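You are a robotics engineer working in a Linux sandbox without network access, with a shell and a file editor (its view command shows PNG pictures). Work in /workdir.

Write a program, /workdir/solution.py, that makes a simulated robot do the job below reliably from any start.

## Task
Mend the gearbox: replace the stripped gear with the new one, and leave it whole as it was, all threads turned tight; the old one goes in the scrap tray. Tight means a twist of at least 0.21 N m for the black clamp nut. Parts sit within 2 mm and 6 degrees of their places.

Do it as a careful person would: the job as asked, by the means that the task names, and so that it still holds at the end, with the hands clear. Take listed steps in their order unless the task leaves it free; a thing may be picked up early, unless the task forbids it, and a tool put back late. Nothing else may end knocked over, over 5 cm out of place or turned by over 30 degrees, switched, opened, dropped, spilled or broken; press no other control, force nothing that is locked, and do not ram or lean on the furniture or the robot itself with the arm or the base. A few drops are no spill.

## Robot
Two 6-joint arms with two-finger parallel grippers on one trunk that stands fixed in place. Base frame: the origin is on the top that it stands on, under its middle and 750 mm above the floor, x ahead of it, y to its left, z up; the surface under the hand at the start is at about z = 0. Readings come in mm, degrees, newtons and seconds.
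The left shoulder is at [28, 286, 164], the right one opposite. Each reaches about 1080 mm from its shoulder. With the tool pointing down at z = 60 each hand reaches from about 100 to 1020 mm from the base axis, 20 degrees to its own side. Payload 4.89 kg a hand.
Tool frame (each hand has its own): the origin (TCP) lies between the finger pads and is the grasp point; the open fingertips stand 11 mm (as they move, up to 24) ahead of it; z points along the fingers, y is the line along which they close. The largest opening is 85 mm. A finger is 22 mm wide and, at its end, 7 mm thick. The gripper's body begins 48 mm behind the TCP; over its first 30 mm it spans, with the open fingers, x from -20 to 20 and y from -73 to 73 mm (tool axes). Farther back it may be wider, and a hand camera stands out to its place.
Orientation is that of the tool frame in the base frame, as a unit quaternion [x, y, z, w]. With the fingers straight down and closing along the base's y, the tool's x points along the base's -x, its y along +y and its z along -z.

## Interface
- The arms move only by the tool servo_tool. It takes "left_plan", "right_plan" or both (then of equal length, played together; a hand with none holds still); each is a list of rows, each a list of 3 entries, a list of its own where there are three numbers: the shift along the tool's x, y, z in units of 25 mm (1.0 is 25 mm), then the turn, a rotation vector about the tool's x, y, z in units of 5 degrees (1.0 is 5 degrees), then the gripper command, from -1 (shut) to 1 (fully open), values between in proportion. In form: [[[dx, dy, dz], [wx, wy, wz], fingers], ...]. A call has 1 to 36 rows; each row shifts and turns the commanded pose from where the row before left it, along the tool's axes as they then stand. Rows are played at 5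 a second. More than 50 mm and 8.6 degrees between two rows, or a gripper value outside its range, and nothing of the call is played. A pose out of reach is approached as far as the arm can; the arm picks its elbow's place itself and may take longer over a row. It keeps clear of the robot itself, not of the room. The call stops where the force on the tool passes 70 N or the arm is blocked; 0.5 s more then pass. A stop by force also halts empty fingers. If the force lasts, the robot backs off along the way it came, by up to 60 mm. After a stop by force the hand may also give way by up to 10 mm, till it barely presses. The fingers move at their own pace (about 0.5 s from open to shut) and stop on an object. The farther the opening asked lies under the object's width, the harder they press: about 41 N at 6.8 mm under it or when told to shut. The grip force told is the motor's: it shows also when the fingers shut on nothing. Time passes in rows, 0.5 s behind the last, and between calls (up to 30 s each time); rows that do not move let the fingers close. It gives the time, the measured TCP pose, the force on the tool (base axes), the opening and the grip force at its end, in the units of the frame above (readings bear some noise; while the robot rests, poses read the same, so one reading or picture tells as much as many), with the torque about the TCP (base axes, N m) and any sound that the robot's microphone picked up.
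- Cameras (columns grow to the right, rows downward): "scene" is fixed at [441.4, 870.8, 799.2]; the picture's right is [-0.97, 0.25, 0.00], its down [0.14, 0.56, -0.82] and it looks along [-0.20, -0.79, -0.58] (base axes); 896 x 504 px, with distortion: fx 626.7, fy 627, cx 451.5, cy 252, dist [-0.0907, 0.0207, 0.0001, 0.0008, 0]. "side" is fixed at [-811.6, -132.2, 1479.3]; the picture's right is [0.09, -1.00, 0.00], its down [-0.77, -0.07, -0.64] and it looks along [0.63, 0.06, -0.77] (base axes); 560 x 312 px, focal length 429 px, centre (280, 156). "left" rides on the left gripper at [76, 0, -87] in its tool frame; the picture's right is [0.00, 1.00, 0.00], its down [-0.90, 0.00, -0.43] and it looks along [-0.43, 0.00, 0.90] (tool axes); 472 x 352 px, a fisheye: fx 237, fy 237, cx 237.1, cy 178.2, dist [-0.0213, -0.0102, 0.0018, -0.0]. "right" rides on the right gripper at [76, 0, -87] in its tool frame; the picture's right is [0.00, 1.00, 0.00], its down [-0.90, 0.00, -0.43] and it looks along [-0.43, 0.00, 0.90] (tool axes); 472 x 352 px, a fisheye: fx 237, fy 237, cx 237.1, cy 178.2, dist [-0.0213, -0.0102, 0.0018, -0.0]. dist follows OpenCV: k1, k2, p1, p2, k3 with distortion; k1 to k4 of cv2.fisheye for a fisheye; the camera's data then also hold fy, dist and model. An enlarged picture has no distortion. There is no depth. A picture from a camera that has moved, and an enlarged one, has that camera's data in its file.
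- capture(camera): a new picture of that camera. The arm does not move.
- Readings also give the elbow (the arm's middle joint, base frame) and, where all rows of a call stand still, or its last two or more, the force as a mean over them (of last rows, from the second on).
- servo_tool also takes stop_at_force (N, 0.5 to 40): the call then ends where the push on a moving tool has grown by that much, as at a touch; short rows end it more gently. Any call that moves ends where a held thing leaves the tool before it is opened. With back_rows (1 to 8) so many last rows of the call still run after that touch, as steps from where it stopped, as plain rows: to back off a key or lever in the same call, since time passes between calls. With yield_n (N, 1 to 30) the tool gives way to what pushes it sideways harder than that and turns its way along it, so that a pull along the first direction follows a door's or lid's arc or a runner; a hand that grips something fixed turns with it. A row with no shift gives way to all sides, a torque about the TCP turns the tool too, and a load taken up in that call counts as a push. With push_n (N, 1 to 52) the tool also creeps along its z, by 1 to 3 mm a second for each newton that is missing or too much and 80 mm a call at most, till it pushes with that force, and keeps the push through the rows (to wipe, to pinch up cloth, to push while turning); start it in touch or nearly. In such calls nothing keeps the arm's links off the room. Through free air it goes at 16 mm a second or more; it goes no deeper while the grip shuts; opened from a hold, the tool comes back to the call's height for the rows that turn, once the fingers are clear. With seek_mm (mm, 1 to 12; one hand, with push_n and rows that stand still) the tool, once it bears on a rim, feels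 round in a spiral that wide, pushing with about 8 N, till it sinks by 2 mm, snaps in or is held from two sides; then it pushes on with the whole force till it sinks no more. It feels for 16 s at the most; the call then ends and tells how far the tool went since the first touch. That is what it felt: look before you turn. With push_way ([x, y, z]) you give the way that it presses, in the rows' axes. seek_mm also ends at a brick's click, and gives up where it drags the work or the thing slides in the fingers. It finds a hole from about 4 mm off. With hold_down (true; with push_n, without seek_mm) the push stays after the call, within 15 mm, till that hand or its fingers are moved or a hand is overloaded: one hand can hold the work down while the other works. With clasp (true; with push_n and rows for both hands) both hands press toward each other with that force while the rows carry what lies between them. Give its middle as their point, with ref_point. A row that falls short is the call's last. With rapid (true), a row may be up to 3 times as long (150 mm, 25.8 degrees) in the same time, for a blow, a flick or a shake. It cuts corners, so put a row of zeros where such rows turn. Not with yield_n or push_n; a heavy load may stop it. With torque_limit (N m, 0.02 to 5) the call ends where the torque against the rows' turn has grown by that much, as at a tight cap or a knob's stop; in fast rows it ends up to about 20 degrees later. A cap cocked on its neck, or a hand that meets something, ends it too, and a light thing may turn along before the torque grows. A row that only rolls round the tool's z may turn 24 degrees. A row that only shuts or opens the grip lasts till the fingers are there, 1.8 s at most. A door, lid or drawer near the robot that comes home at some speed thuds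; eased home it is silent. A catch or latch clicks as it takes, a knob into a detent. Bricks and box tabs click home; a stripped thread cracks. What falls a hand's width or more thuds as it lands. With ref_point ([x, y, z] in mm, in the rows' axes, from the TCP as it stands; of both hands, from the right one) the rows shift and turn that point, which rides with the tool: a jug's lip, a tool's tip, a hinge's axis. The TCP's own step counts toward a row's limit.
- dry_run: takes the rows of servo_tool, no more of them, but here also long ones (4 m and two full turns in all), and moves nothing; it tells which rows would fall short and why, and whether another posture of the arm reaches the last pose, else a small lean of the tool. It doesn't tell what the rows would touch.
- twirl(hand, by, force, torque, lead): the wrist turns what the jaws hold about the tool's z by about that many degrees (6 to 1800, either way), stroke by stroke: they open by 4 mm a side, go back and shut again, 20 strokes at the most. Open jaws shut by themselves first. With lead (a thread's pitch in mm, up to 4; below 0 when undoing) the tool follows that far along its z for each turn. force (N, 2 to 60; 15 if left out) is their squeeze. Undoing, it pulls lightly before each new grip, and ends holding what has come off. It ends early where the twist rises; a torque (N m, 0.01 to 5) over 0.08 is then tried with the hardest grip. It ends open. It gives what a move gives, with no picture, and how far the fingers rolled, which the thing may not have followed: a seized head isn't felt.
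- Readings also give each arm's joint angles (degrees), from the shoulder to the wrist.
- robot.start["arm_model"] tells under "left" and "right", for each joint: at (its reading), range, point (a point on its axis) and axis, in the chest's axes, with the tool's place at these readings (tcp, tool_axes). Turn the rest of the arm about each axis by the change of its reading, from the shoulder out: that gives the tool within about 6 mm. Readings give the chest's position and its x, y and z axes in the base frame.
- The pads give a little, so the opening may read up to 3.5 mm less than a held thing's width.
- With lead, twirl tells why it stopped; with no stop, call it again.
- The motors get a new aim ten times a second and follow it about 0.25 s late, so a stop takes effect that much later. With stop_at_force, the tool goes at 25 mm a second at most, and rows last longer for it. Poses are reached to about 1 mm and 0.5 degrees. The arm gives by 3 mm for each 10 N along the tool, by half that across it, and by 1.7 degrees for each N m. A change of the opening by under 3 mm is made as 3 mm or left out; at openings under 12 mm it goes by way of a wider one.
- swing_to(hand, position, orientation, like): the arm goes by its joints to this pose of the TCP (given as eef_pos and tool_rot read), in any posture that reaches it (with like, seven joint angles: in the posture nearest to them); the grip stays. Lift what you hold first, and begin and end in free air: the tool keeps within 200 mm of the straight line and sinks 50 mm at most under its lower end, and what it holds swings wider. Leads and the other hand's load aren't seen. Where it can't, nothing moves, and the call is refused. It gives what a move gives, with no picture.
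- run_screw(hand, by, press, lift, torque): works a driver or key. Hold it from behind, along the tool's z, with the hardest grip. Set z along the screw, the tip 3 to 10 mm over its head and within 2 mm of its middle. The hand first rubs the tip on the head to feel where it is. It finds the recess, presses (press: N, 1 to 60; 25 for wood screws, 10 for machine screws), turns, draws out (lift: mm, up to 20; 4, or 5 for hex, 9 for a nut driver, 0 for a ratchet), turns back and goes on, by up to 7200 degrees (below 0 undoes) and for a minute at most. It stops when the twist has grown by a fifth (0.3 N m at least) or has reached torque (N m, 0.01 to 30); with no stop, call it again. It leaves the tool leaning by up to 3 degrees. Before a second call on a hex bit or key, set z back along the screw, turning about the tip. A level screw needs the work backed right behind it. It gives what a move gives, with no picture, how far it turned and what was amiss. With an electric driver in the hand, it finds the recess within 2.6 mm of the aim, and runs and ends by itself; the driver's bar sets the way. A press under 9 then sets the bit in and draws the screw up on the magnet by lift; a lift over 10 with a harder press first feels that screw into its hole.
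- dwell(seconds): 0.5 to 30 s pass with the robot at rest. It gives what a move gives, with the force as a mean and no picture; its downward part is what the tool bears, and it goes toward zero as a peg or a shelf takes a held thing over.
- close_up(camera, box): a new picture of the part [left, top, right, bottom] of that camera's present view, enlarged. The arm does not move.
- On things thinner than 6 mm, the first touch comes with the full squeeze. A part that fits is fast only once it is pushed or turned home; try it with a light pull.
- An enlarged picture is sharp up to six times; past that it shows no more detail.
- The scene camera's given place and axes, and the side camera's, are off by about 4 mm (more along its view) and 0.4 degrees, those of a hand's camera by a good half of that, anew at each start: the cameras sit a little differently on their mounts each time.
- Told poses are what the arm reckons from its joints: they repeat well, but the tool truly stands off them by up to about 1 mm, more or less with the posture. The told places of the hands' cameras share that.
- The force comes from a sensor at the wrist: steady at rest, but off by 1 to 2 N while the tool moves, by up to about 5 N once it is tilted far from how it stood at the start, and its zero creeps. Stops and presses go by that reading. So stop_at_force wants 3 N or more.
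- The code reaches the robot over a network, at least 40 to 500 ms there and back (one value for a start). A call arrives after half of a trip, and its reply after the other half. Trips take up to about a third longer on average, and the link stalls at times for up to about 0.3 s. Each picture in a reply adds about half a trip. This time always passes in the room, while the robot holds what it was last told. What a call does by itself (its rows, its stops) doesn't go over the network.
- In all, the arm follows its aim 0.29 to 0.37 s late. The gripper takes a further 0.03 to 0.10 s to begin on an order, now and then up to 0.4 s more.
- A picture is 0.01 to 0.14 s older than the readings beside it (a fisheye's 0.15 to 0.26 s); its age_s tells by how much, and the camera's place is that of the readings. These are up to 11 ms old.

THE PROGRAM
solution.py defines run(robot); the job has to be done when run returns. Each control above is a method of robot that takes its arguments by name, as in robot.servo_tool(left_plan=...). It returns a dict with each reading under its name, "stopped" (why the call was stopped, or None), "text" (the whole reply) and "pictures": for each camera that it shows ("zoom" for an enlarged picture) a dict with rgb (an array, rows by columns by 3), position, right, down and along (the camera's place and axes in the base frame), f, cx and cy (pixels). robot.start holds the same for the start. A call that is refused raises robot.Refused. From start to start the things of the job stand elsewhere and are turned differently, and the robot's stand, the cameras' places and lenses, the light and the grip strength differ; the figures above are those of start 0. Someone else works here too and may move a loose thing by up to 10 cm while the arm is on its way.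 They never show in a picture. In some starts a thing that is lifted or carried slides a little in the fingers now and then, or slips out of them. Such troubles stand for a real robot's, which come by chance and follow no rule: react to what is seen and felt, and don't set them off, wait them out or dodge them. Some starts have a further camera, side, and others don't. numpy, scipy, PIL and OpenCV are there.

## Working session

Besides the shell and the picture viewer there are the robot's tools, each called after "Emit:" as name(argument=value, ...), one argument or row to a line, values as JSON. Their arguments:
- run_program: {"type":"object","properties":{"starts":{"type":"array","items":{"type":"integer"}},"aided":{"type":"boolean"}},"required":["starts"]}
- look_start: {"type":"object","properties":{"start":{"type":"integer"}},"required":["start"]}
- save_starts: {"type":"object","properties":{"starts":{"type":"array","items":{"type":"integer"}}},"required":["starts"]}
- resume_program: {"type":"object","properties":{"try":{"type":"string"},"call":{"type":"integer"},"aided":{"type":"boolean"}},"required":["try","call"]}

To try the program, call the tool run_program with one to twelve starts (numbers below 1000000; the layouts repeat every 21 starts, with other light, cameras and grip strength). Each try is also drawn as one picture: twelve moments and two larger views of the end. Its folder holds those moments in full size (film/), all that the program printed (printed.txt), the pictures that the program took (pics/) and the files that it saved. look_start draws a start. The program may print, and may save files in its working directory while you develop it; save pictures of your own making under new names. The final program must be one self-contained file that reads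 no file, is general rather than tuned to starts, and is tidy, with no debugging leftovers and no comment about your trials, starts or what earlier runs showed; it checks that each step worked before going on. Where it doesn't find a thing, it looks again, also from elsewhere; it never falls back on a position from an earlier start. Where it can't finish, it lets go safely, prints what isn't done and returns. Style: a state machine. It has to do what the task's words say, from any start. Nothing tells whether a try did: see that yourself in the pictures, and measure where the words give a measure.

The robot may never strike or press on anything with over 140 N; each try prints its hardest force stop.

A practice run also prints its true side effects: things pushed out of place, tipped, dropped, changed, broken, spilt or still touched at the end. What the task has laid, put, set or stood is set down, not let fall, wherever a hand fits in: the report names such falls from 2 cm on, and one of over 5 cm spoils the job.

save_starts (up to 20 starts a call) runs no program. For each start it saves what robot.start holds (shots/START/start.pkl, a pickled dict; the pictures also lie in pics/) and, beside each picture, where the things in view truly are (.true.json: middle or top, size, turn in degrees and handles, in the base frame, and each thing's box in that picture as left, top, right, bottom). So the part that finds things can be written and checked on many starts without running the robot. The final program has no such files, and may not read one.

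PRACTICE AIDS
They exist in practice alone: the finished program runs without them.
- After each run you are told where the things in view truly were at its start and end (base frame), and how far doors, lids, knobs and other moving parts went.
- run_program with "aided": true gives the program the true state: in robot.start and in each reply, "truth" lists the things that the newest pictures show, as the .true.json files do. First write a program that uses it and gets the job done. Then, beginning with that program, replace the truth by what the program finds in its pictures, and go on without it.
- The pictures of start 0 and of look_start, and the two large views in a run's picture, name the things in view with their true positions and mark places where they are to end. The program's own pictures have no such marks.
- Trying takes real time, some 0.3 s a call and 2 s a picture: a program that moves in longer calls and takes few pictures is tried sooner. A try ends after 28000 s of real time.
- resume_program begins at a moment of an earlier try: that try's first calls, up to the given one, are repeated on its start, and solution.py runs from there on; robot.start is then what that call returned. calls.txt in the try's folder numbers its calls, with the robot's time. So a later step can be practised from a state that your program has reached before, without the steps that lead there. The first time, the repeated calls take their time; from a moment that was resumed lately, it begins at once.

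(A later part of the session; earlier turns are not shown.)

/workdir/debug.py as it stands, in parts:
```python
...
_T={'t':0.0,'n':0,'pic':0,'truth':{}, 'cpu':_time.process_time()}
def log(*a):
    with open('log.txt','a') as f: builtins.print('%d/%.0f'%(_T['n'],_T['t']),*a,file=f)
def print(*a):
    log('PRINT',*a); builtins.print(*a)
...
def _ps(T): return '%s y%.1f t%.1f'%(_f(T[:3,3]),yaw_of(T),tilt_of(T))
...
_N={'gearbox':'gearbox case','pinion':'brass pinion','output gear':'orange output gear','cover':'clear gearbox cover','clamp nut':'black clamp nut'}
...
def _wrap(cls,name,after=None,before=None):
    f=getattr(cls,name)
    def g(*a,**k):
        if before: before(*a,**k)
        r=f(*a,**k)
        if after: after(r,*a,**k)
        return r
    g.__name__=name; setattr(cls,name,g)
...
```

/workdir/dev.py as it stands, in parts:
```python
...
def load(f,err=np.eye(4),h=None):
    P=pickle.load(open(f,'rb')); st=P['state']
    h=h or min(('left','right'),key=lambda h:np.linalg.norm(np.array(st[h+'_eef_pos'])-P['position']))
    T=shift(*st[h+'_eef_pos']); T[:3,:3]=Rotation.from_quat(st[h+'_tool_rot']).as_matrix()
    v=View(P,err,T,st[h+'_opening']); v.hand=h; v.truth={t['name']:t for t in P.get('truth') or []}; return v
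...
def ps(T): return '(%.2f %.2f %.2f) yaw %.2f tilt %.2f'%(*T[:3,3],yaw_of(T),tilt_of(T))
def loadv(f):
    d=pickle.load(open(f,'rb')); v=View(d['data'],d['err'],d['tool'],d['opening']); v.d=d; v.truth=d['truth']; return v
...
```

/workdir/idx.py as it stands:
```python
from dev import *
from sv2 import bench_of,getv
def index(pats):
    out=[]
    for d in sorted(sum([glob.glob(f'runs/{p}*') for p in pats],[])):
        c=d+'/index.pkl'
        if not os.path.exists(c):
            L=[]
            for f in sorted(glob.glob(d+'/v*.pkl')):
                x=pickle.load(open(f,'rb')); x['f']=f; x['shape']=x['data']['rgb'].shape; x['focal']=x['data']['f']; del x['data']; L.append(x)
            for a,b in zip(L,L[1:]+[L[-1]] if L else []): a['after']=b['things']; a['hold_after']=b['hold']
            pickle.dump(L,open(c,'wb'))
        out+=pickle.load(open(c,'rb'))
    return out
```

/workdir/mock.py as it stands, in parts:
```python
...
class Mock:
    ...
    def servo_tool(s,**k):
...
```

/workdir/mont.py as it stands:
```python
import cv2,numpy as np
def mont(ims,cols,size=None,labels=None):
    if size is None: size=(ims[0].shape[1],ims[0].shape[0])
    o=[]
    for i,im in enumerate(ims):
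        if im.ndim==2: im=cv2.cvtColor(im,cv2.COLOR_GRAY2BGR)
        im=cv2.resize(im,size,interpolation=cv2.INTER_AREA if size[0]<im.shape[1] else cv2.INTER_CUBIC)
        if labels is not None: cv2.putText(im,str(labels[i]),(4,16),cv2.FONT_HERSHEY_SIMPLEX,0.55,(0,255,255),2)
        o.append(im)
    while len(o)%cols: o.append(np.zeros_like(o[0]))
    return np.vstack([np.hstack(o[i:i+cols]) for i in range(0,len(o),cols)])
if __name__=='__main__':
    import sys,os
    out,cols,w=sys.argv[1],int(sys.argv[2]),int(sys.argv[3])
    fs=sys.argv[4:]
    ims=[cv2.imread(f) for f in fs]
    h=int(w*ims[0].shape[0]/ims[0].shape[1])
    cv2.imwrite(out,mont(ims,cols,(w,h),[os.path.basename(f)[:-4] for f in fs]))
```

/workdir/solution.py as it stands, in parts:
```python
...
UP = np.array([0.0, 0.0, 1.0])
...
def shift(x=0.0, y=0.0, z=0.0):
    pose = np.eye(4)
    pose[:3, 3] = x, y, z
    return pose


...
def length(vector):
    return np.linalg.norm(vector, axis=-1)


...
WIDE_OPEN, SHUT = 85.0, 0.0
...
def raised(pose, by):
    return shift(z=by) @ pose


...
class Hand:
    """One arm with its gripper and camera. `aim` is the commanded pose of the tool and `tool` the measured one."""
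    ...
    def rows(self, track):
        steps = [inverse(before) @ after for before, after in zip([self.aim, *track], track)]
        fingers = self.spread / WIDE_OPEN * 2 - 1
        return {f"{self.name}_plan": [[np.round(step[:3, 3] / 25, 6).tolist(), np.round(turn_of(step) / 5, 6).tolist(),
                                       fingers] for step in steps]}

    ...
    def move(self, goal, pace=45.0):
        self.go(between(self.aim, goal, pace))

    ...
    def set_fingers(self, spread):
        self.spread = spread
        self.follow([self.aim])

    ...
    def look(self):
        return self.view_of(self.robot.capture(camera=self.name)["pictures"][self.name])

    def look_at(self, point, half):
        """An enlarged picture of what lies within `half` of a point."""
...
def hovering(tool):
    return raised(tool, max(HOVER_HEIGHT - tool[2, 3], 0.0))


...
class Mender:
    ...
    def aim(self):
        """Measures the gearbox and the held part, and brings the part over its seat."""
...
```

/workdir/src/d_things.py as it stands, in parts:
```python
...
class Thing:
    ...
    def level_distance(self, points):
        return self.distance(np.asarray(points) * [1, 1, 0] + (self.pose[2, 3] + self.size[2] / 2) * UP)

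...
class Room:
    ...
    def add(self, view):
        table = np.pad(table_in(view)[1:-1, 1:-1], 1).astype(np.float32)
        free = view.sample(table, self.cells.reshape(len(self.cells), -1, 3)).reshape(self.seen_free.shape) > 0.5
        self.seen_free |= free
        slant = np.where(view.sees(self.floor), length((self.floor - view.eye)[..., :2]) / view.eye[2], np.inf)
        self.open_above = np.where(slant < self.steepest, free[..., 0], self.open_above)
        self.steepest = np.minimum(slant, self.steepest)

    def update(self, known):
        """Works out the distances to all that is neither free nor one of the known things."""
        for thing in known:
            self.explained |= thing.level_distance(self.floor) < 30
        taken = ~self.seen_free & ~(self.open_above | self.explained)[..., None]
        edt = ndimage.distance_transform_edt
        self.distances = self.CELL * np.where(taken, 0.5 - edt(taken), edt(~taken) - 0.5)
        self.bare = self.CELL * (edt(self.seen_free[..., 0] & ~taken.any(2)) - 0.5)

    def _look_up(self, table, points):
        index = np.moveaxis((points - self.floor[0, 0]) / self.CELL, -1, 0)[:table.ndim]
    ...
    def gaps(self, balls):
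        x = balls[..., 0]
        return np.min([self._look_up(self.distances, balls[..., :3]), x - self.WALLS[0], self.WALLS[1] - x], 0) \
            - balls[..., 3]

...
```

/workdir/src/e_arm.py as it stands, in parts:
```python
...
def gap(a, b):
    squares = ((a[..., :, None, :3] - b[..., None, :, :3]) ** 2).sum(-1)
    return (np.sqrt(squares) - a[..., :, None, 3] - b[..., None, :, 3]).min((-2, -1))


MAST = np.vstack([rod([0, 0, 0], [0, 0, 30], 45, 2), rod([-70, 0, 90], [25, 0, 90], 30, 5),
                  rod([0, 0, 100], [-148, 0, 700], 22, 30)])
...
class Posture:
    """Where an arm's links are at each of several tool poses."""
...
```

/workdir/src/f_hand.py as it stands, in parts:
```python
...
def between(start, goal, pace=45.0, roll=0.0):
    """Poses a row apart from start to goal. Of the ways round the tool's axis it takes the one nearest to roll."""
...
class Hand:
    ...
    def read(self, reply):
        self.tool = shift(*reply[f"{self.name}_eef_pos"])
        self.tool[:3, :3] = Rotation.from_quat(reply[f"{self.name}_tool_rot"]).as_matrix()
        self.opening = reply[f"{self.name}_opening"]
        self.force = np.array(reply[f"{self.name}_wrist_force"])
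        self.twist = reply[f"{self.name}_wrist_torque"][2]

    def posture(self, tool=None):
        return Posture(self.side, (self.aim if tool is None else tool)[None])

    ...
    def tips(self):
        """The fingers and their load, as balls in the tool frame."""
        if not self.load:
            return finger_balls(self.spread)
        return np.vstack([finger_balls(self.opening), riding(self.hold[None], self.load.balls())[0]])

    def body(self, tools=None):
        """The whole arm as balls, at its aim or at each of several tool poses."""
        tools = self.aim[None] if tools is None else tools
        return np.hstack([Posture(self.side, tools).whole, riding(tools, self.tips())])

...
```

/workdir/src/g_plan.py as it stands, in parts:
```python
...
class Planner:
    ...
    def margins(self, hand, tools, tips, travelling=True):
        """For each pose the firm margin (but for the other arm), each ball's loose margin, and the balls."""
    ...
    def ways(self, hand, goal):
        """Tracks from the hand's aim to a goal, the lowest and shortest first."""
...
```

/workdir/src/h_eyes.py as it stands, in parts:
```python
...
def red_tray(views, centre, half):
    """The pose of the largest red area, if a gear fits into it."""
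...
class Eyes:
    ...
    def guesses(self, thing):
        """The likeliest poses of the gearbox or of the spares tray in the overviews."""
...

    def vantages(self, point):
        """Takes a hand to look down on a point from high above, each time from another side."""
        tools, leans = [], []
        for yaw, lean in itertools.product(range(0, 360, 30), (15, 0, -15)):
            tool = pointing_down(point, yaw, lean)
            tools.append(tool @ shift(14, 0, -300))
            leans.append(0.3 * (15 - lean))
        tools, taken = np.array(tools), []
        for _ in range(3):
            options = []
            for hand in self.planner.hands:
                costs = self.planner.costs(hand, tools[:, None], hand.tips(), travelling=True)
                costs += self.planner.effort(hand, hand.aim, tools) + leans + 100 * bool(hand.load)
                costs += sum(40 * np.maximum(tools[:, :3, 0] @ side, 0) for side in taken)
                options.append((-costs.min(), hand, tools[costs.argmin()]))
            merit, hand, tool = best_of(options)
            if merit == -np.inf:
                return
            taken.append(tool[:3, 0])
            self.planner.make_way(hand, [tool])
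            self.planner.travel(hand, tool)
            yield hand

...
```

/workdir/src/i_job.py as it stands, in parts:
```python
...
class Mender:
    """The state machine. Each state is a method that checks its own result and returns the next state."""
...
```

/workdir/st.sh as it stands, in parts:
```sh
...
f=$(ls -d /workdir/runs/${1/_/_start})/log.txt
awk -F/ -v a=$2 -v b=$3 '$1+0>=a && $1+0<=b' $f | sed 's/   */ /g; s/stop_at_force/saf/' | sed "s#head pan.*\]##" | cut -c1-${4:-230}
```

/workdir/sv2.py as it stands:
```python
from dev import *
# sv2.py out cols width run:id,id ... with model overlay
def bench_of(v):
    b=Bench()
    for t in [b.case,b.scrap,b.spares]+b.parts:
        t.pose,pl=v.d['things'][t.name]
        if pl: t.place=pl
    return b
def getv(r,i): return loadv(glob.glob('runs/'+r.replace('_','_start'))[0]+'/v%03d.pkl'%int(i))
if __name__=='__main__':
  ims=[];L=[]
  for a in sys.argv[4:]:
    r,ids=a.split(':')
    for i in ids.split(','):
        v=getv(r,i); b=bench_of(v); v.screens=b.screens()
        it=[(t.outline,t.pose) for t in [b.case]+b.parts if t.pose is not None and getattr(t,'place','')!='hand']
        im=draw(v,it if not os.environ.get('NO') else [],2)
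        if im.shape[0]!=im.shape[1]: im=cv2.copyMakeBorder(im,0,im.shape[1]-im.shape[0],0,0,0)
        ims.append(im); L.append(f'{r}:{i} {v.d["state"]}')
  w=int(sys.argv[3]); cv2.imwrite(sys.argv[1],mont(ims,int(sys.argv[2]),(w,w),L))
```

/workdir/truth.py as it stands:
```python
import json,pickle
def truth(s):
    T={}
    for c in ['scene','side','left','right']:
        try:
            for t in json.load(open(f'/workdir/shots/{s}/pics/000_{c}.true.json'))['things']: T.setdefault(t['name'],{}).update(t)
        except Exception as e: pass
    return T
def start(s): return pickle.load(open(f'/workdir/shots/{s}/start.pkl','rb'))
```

View /workdir/v/a.jpg

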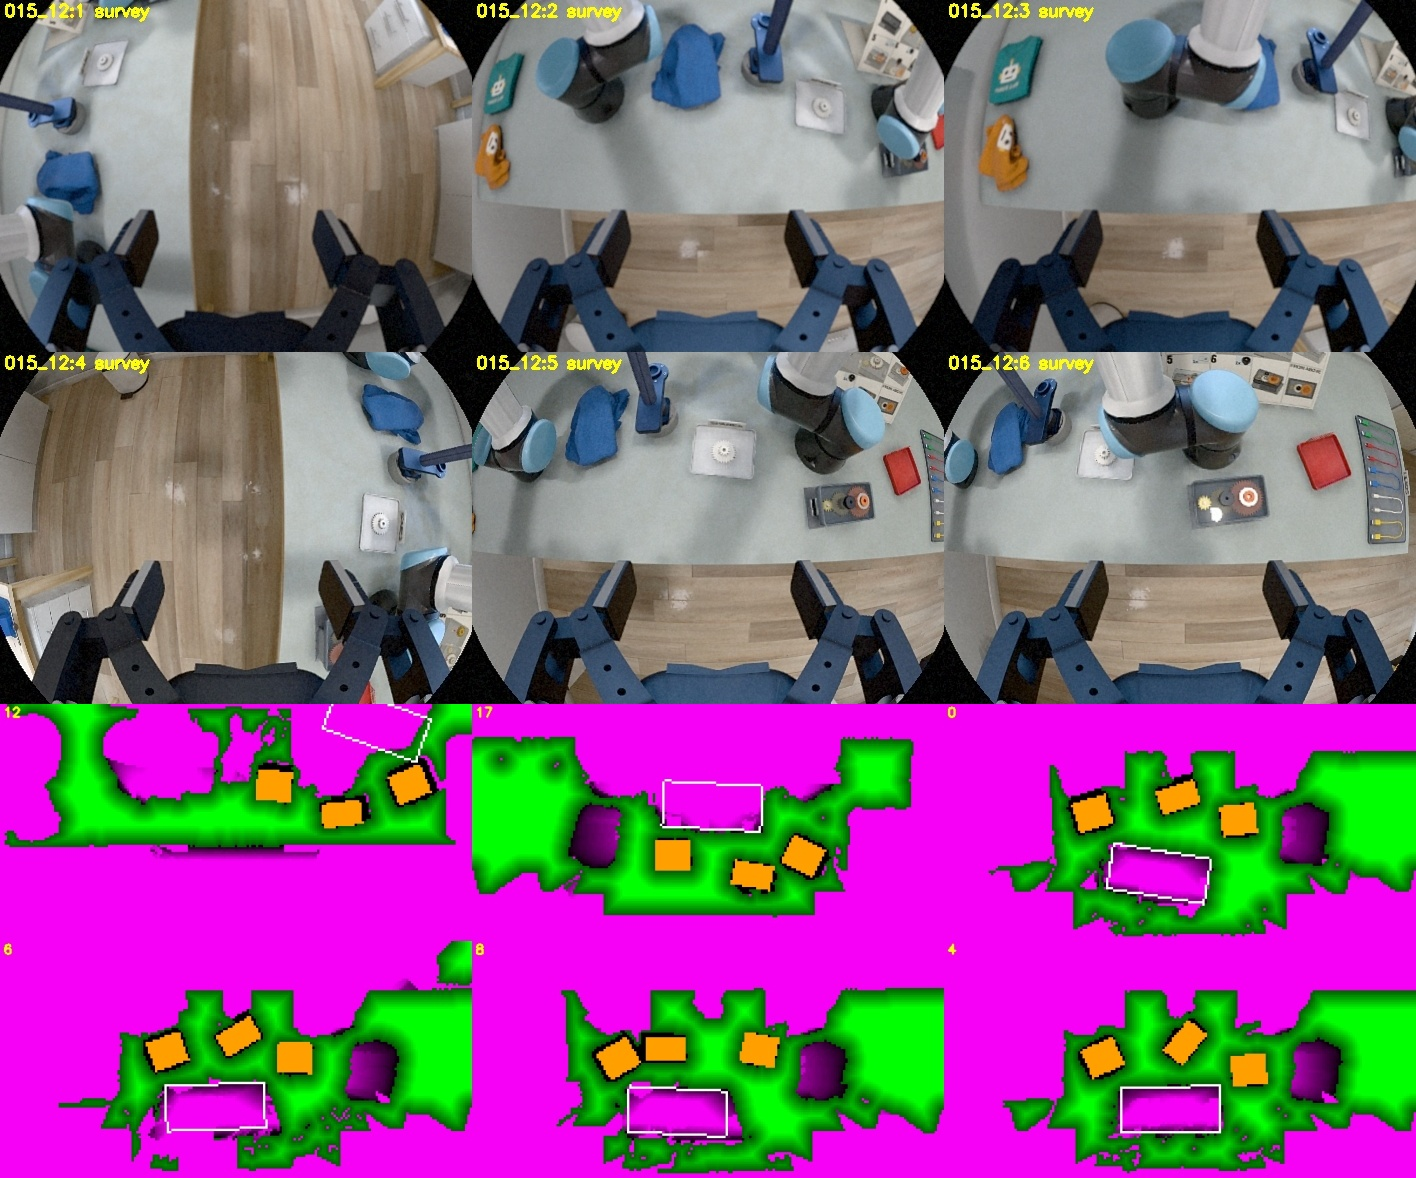

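```bash
cd /workdir && python3 - <<'EOF'
s=open('dev.py').read()
i=s.index('def why')
s=s[:i]+'''BALLS=['foot']*3+['sh']*4+['up']*11+['el']*3+['fore']*10+['w1']*4+['w2']*4+['w3']*4+['body']*3+['cam']*2+['kn']*5+['f']*8+['load']*99
def why(pl,hand,goal,most=24):
    print('from',ps(hand.aim),hand.posture().roll,'to',ps(goal),hand.posture(goal).roll)
    other=pl.other(hand).body()
    for track in itertools.islice(pl.ways(hand,goal),most):
        fine=np.array([hand.aim]+[pose for a, b in zip([hand.aim, *track], track) for pose in between(a, b, 16)])
        firm,loose,balls=pl.margins(hand,fine,hand.tips()); P=Posture(hand.side,fine)
        sh=np.minimum(12, loose[[0, -1]].min(0) - 3) - loose; i,j=np.unravel_index(sh.argmax(),sh.shape)
        print(len(track),'z%d'%fine[:,2,3].max(),'firm %.0f (%.0f %.0f) slack %.0f mast %.0f other %.0f short %.0f'%(firm.min(),firm[0],firm[-1],P.slack.min(),gap(balls,MAST).min(),gap(balls,other).min(),sh.max()),BALLS[j+18],balls[i,j+18,:3].round())
'''
open('dev.py','w').write(s)
EOF
WHY=1 python3 mock.py 12 | sed -n '16,22p'; cat > t14.py <<'EOF'
from idx import *
from truth import start
class R: start=start(12)
m=Mender(R); b=m.bench; E=m.eyes
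E.overviews=[loadv(f) for f in sorted(glob.glob('overviews/12/*.pkl'))]
for v in E.overviews: m.room.add(v)
print(ps(red_tray(E.overviews,[300,0],(380,900))),[ps(p) for p in E.guesses(b.case)],[ps(p) for p in E.guesses(b.spares)])
EOF
python3 t14.py
```

```text
43 z330 firm -31 (139 30) slack -17 mast -19 other 143 short 108 el [-231.  301.  451.]
43 z330 firm -16 (139 30) slack 1 mast -4 other 143 short 87 el [-210.  309.  474.]
43 z330 firm -43 (139 30) slack -32 mast -31 other 143 short 129 el [-252.  330.  439.]
45 z420 firm -81 (139 30) slack -81 mast -34 other 142 short 139 el [-262.  341.  431.]
47 z420 firm -17 (139 30) slack -17 mast 12 other 142 short 82 el [-205.  309.  478.]
47 z420 firm 1 (139 30) slack 1 mast 28 other 142 short 64 el [-187.  317.  495.]
47 z420 firm -32 (139 30) slack -32 mast -0 other 142 short 102 el [-225.  360.  475.]
(81.43 743.58 0.00) yaw 111.37 tilt 0.00 ['(210.00 453.00 0.00) yaw 96.00 tilt 0.00', '(225.00 510.00 0.00) yaw -128.00 tilt 0.00'] ['(87.00 162.00 0.00) yaw 84.00 tilt 0.00']
```

```bash
cd /workdir && for s in 8 11; do awk '/STATE aim output/{p=1} /STATE approach cover case/{p=0} p' runs/015_start$s/log.txt | sed 's/   */ /g; s#head pan.*\]##; s/stop_at_force/saf/' | cut -c1-150; done
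```

```text
211/439 STATE aim output gear case left cpu65
213/442 r 7 (389.0 -155.9 650.1) q0 F (-0.1 -0.7 -0.9) T0.00 op 85.1 0.0 
215/445 l 8 (259.3 -242.3 151.9) q32 F (-0.4 -0.3 -0.5) T-0.01 op 23.6 37.3 
216/445 loc v46 n635 share 0.53 (206.6 -179.4 0.0) y-89.9 t0.0 d (-0.4 0.8 0.0) 0.0
216/445 loc v46 n96 share 0.47 (206.5 -123.2 54.2) y-89.8 t0.0 d (-0.0 0.1 0.0) -0.0
216/445 loc v46 n354 share 0.48 (206.7 -163.4 54.3) y0.1 t0.0 d (0.1 -0.0 0.0) 0.2
216/445 sight_case True (206.6 -179.4 0.0) y-89.9 t0.0 err (-0.4 0.6 -0.0) y0 truetilt 0
217/445 loc v47 n375 share 0.85 (259.4 -241.6 114.9) y-89.7 t0.2 d (0.1 0.5 0.3) 0.1
217/445 sight_load True hold (0.5 0.5 37.0) (259.4 -241.6 114.9) y-89.7 t0.2 err (-0.6 0.4 0.4) y0 truetilt 0
218/448 l 4 (206.7 -212.2 151.6) q36 F (0.6 -0.4 -0.7) T-0.01 op 23.6 38.0 
218/448 STATE seat output gear case left cpu65
219/450 l 3 (206.8 -212.3 131.6) q36 F (0.2 -0.5 -0.4) T0.00 op 23.6 37.4 
220/451 l 3 (207.1 -211.5 131.4) q36 F (0.0 -0.6 -0.4) T0.00 op 23.6 37.8 
221/453 l 3 (206.9 -212.0 131.9) q36 F (0.0 -0.2 -0.6) T0.00 op 23.6 38.1 
222/454 l 3 (206.7 -212.4 132.1) q36 F (0.0 -0.5 -0.7) T0.00 op 23.6 37.8 
223/456 l 3 (206.6 -212.2 132.3) q36 F (0.2 -0.4 -0.8) T0.00 op 23.6 37.8 
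223/456 settle (0.15 -0.17 0.27) (0.16 -0.01 -0.24)
224/460 l 18 {'saf': 5} (206.3 -212.0 112.9) q36 F (0.1 -0.3 0.8) T0.00 op 23.6 38.2  stopped in row 12 (left hand): touch
225/462 l 7 {'saf': 9} (206.4 -212.1 112.4) q36 F (0.2 -0.8 0.9) T0.00 op 23.6 37.8  stopped in row 7 (left hand): touch
225/462 sink height 10.4
226/464 l 4 {'push_n': 4} (206.7 -211.9 112.2) q39 F (0.2 0.2 3.1) T-0.03 op 23.6 37.4 
227/466 l 8 {'push_n': 4} (206.2 -212.0 110.6) q31 F (0.5 -0.1 -0.7) T-0.01 op 23.6 37.3 
228/470 l 12 {'push_n': 4} (206.5 -211.9 103.5) q44 F (-0.4 1.5 5.2) T-0.04 op 23.6 37.6 
228/470 STATE release output gear case left cpu65
229/472 l 1 (206.5 -211.8 103.4) q44 F (0.0 -0.2 0.3) T0.00 op 36.4 0.0 
230/473 l 3 (206.6 -212.4 150.3) q44 F (0.0 -0.5 -0.3) T-0.01 op 36.4 0.0 
231/475 l 1 (206.6 -212.5 150.0) q44 F (0.3 -0.4 -0.5) T-0.01 op 85.1 0.1 
232/475 loc v48 n1010 share 0.38 (206.5 -179.2 0.0) y-88.9 t0.0 d (-0.1 0.2 0.0) 1.1
232/475 loc v48 n96 share 0.48 (206.4 -123.0 54.2) y-85.2 t0.0 d (1.0 0.2 0.0) 3.6
232/475 loc v48 n354 share 0.39 (206.3 -163.1 54.3) y-2.8 t0.0 d (0.1 0.1 0.0) -4.0
232/475 loc v48 n375 share 0.52 (207.0 -211.3 65.0) y-88.5 t0.0 d (-0.1 -0.1 0.0) 0.3
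232/475 sight_case True (206.6 -179.2 0.0) y-89.2 t0.0 err (-0.4 0.8 -0.0) y1 truetilt 0
233/475 loc v49 n375 share 0.84 (206.9 -211.2 65.0) y-88.5 t0.0 d (-0.1 0.0 0.0) 0.4
233/475 sight output gear True (206.9 -211.2 65.0) y-88.5 t0.0 err (-0.1 0.8 -0.5) y-1 truetilt 0
307/507 STATE aim output gear case left cpu62
309/508 l 3 (204.0 -186.6 152.0) q44 F (0.1 1.0 0.1) T0.00 op 24.1 40.0
310/508 loc v42 n635 share 0.73 (118.8 -155.5 0.0) y-19.8 t0.0 d (1.5 -0.4 0.0) 0.1
310/508 loc v42 n96 share 0.85 (66.3 -136.6 54.2) y-19.9 t0.0 d (0.2 -0.1 0.0) -0.6
310/508 loc v42 n354 share 0.82 (103.7 -149.8 54.3) y70.1 t0.0 d (0.0 0.1 0.0) -0.0
310/508 sight_case True (118.8 -155.4 0.0) y-19.8 t0.0 err (0.8 -0.4 0.0) y0 truetilt 0
311/508 loc v43 n375 share 0.88 (204.1 -186.7 115.1) y70.0 t0.1 d (0.1 -0.1 0.2) -0.1
311/508 sight_load True hold (-0.1 -0.1 36.9) (204.1 -186.7 115.1) y70.0 t0.1 err (0.1 -0.7 0.6) y0 truetilt 0
312/511 l 3 (149.4 -166.3 152.1) q48 F (0.0 0.8 0.1) T0.00 op 24.1 39.5
312/511 STATE seat output gear case left cpu62
313/512 l 4 (149.5 -166.2 131.9) q48 F (-0.3 1.8 0.5) T0.01 op 24.1 39.8
314/514 l 3 (148.7 -166.4 132.2) q49 F (-0.2 1.3 0.0) T0.00 op 24.1 40.0
314/514 settle (-0.01 -0.18 0.28) (0.05 0.09 -0.29)
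315/516 l 18 {'saf': 5} (148.6 -166.0 124.5) q49 F (-0.7 2.0 -0.1) T0.00 op 24.1 39.8 stopped in row 7 (left hand): touch
316/518 l 7 {'saf': 9} (148.6 -166.1 120.2) q49 F (-0.4 1.1 0.2) T0.00 op 24.1 39.6
317/521 l 12 {'saf': 5} (148.1 -166.2 109.9) q49 F (-0.3 0.9 -0.1) T-0.01 op 24.1 39.3 stopped in row 8 (left hand): touch
317/521 sink height 8.0
318/522 l 4 {'push_n': 4} (148.2 -166.3 105.7) q53 F (0.1 1.2 -0.3) T-0.02 op 24.1 40.1
319/525 l 8 {'push_n': 4} (148.2 -166.0 102.0) q45 F (-0.3 1.7 3.8) T0.03 op 24.1 39.9
319/525 STATE release output gear case left cpu62
320/526 l 1 (148.1 -166.2 101.0) q45 F (0.2 1.1 1.0) T0.00 op 36.3 0.0
321/528 l 3 (148.2 -166.1 150.9) q45 F (-0.3 0.8 0.1) T-0.01 op 36.3 0.1
322/529 l 1 (148.1 -166.1 150.8) q45 F (-0.7 1.0 0.1) T-0.01 op 85.1 0.0
323/529 loc v44 n1010 share 0.32 (118.6 -155.2 0.0) y-18.2 t0.0 d (-0.2 0.3 0.0) 1.7
323/529 loc v44 n96 share 0.65 (65.8 -136.7 54.2) y-22.9 t0.0 d (0.4 1.1 0.0) -4.6
323/529 loc v44 n354 share 0.77 (103.3 -149.7 54.3) y86.2 t0.0 d (0.0 0.3 0.0) 14.4
323/529 loc v44 n375 share 0.84 (148.7 -166.5 65.0) y73.5 t0.0 d (-0.3 -1.3 0.0) 1.7
323/529 sight_case True (118.5 -155.3 0.0) y-19.1 t0.0 err (0.5 -0.3 0.0) y1 truetilt 0
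324/529 loc v45 n375 share 0.92 (148.6 -166.5 65.0) y73.5 t0.0 d (-0.2 -0.7 0.0) 0.9
324/529 sight output gear True (148.6 -166.5 65.0) y73.5 t0.0 err (0.6 -0.5 -0.5) y-0 truetilt 0
```

```bash
cd /workdir && python3 - <<'EOF'
def sub(p,a,b):
    s=open(p).read(); assert s.count(a)==1,(p,a,s.count(a)); open(p,'w').write(s.replace(a,b))
D='src/d_things.py'; H='src/h_eyes.py'
sub(D,'''        self.bare = self.CELL * (edt(self.seen_free[..., 0] & ~taken.any(2)) - 0.5)
''','''        self.bare = self.CELL * (edt(self.seen_free[..., 0] & ~taken.any(2)) - 0.5)
        self.back = self.floor[self.bare > 40, 0].min(initial=self.WALLS[0] + 90) - 90
''')
sub(D,'x - self.WALLS[0], self','x - self.back, self')
sub(H,'def vantages(self, point):','def vantages(self, point, distance=300.0, slant=0.0):')
sub(H,'tool @ shift(14, 0, -300))','tool @ shift(14, 0, -distance))')
sub(H,'0.3 * (15 - lean))','0.6 * abs(15 - lean - slant))')
EOF
cat > inject.py <<'EOF'

# fault injection: open the fingers for a moment after a carried distance
_INJ={'at':None,'gone':0.0}
_follow=Hand.follow
def _follow2(h,track,**k):
    if not h.load or h.spread!=SHUT or _INJ['at'] is None or _T['state'] in('unscrew','tighten','run_down','take') or 'push_n' in k: return _follow(h,track,**k)
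    d=_INJ['gone']+np.cumsum([length(b[:3,3]-a[:3,3]) for a,b in zip([h.aim,*track],track)])
    if d[-1]<_INJ['at']:
        _INJ['gone']=d[-1]; return _follow(h,track,**k)
    i=int(np.argmax(d>=_INJ['at'])); _INJ['at']=None
    if i>30: _follow(h,track[:i-20],**k); track=track[i-20:]; i=20
    i=max(i-1,0); tr=(track+track[-1:]*3)[:i+3]; rows=h.rows(tr)
    for r in list(rows.values())[0][i:]: r[2]=(h.opening+7)/42.5-1
    o=h.robot.servo_tool(**rows,**k); h.read(o); h.aim=h.tool
    log('INJECTED DROP',h.load.name,_ps(tr[i+1]@h.hold))
    return _follow(h,[h.aim])
Hand.follow=_follow2
EOF
cat > x3.py <<'EOF'

def _lift(m):
    if not hasattr(m,'rng'): m.rng=np.random.default_rng(int(abs(m.hands[0].robot.start['left_eef_pos'][0])*10))
    _INJ['at']=m.rng.uniform(25,190); _INJ['gone']=0
_wrap(Mender,'lift',before=_lift)
_rec=Mender.recover
def recover(m):
    hand,part=m.hand,m.part
    if not (hand.load and hand.opening<0.5*hand.load.width): return _rec(m)
    _T['state']='dropped'; hand.load=None; part.place='lost'; p=hand.aim[:3,3]*[1,1,0]+30*UP
    hand.set_fingers(WIDE_OPEN); hand.move(raised(hovering(hand.aim),40))
    for v in m.eyes.vantages(p,240,30):
        v.look_at(p,170); t=_T['truth'].get(_N.get(part.name,part.name))
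        if t: v.look_at(np.array(t['centre']),part.size[0]/2+20)
        else: v.look()
    log('LANDED',part.name,t)
    if not t or m.bench.case.level_distance(np.array(t['centre']))<10:
        if part is m.bench.new: return None
        m.part=m.bench.new; m.goal='table'; return m.approach
    if part is m.bench.new: return None
    if part is m.bench.old: m.part=m.bench.new; m.goal='table'; return m.approach
    return m.choose
Mender.recover=recover
EOF
cat src/*.py debug.py inject.py x3.py > solution.py; python3 -m py_compile solution.py; python3 mock.py 12
```

```text
12 OK t568 n320 cpu22 [214.0, 450.0] {'leaf': 63, 'other': 10, 'own': 104, 'mast': 27, 'slack': 1} cla:r>(230,280) cov:r15>(250,120) out:r15>(290,220) str:r15>(230,-60) str:l>s new:r15>c out:r15>c cov:r15>c cla:r>c
```

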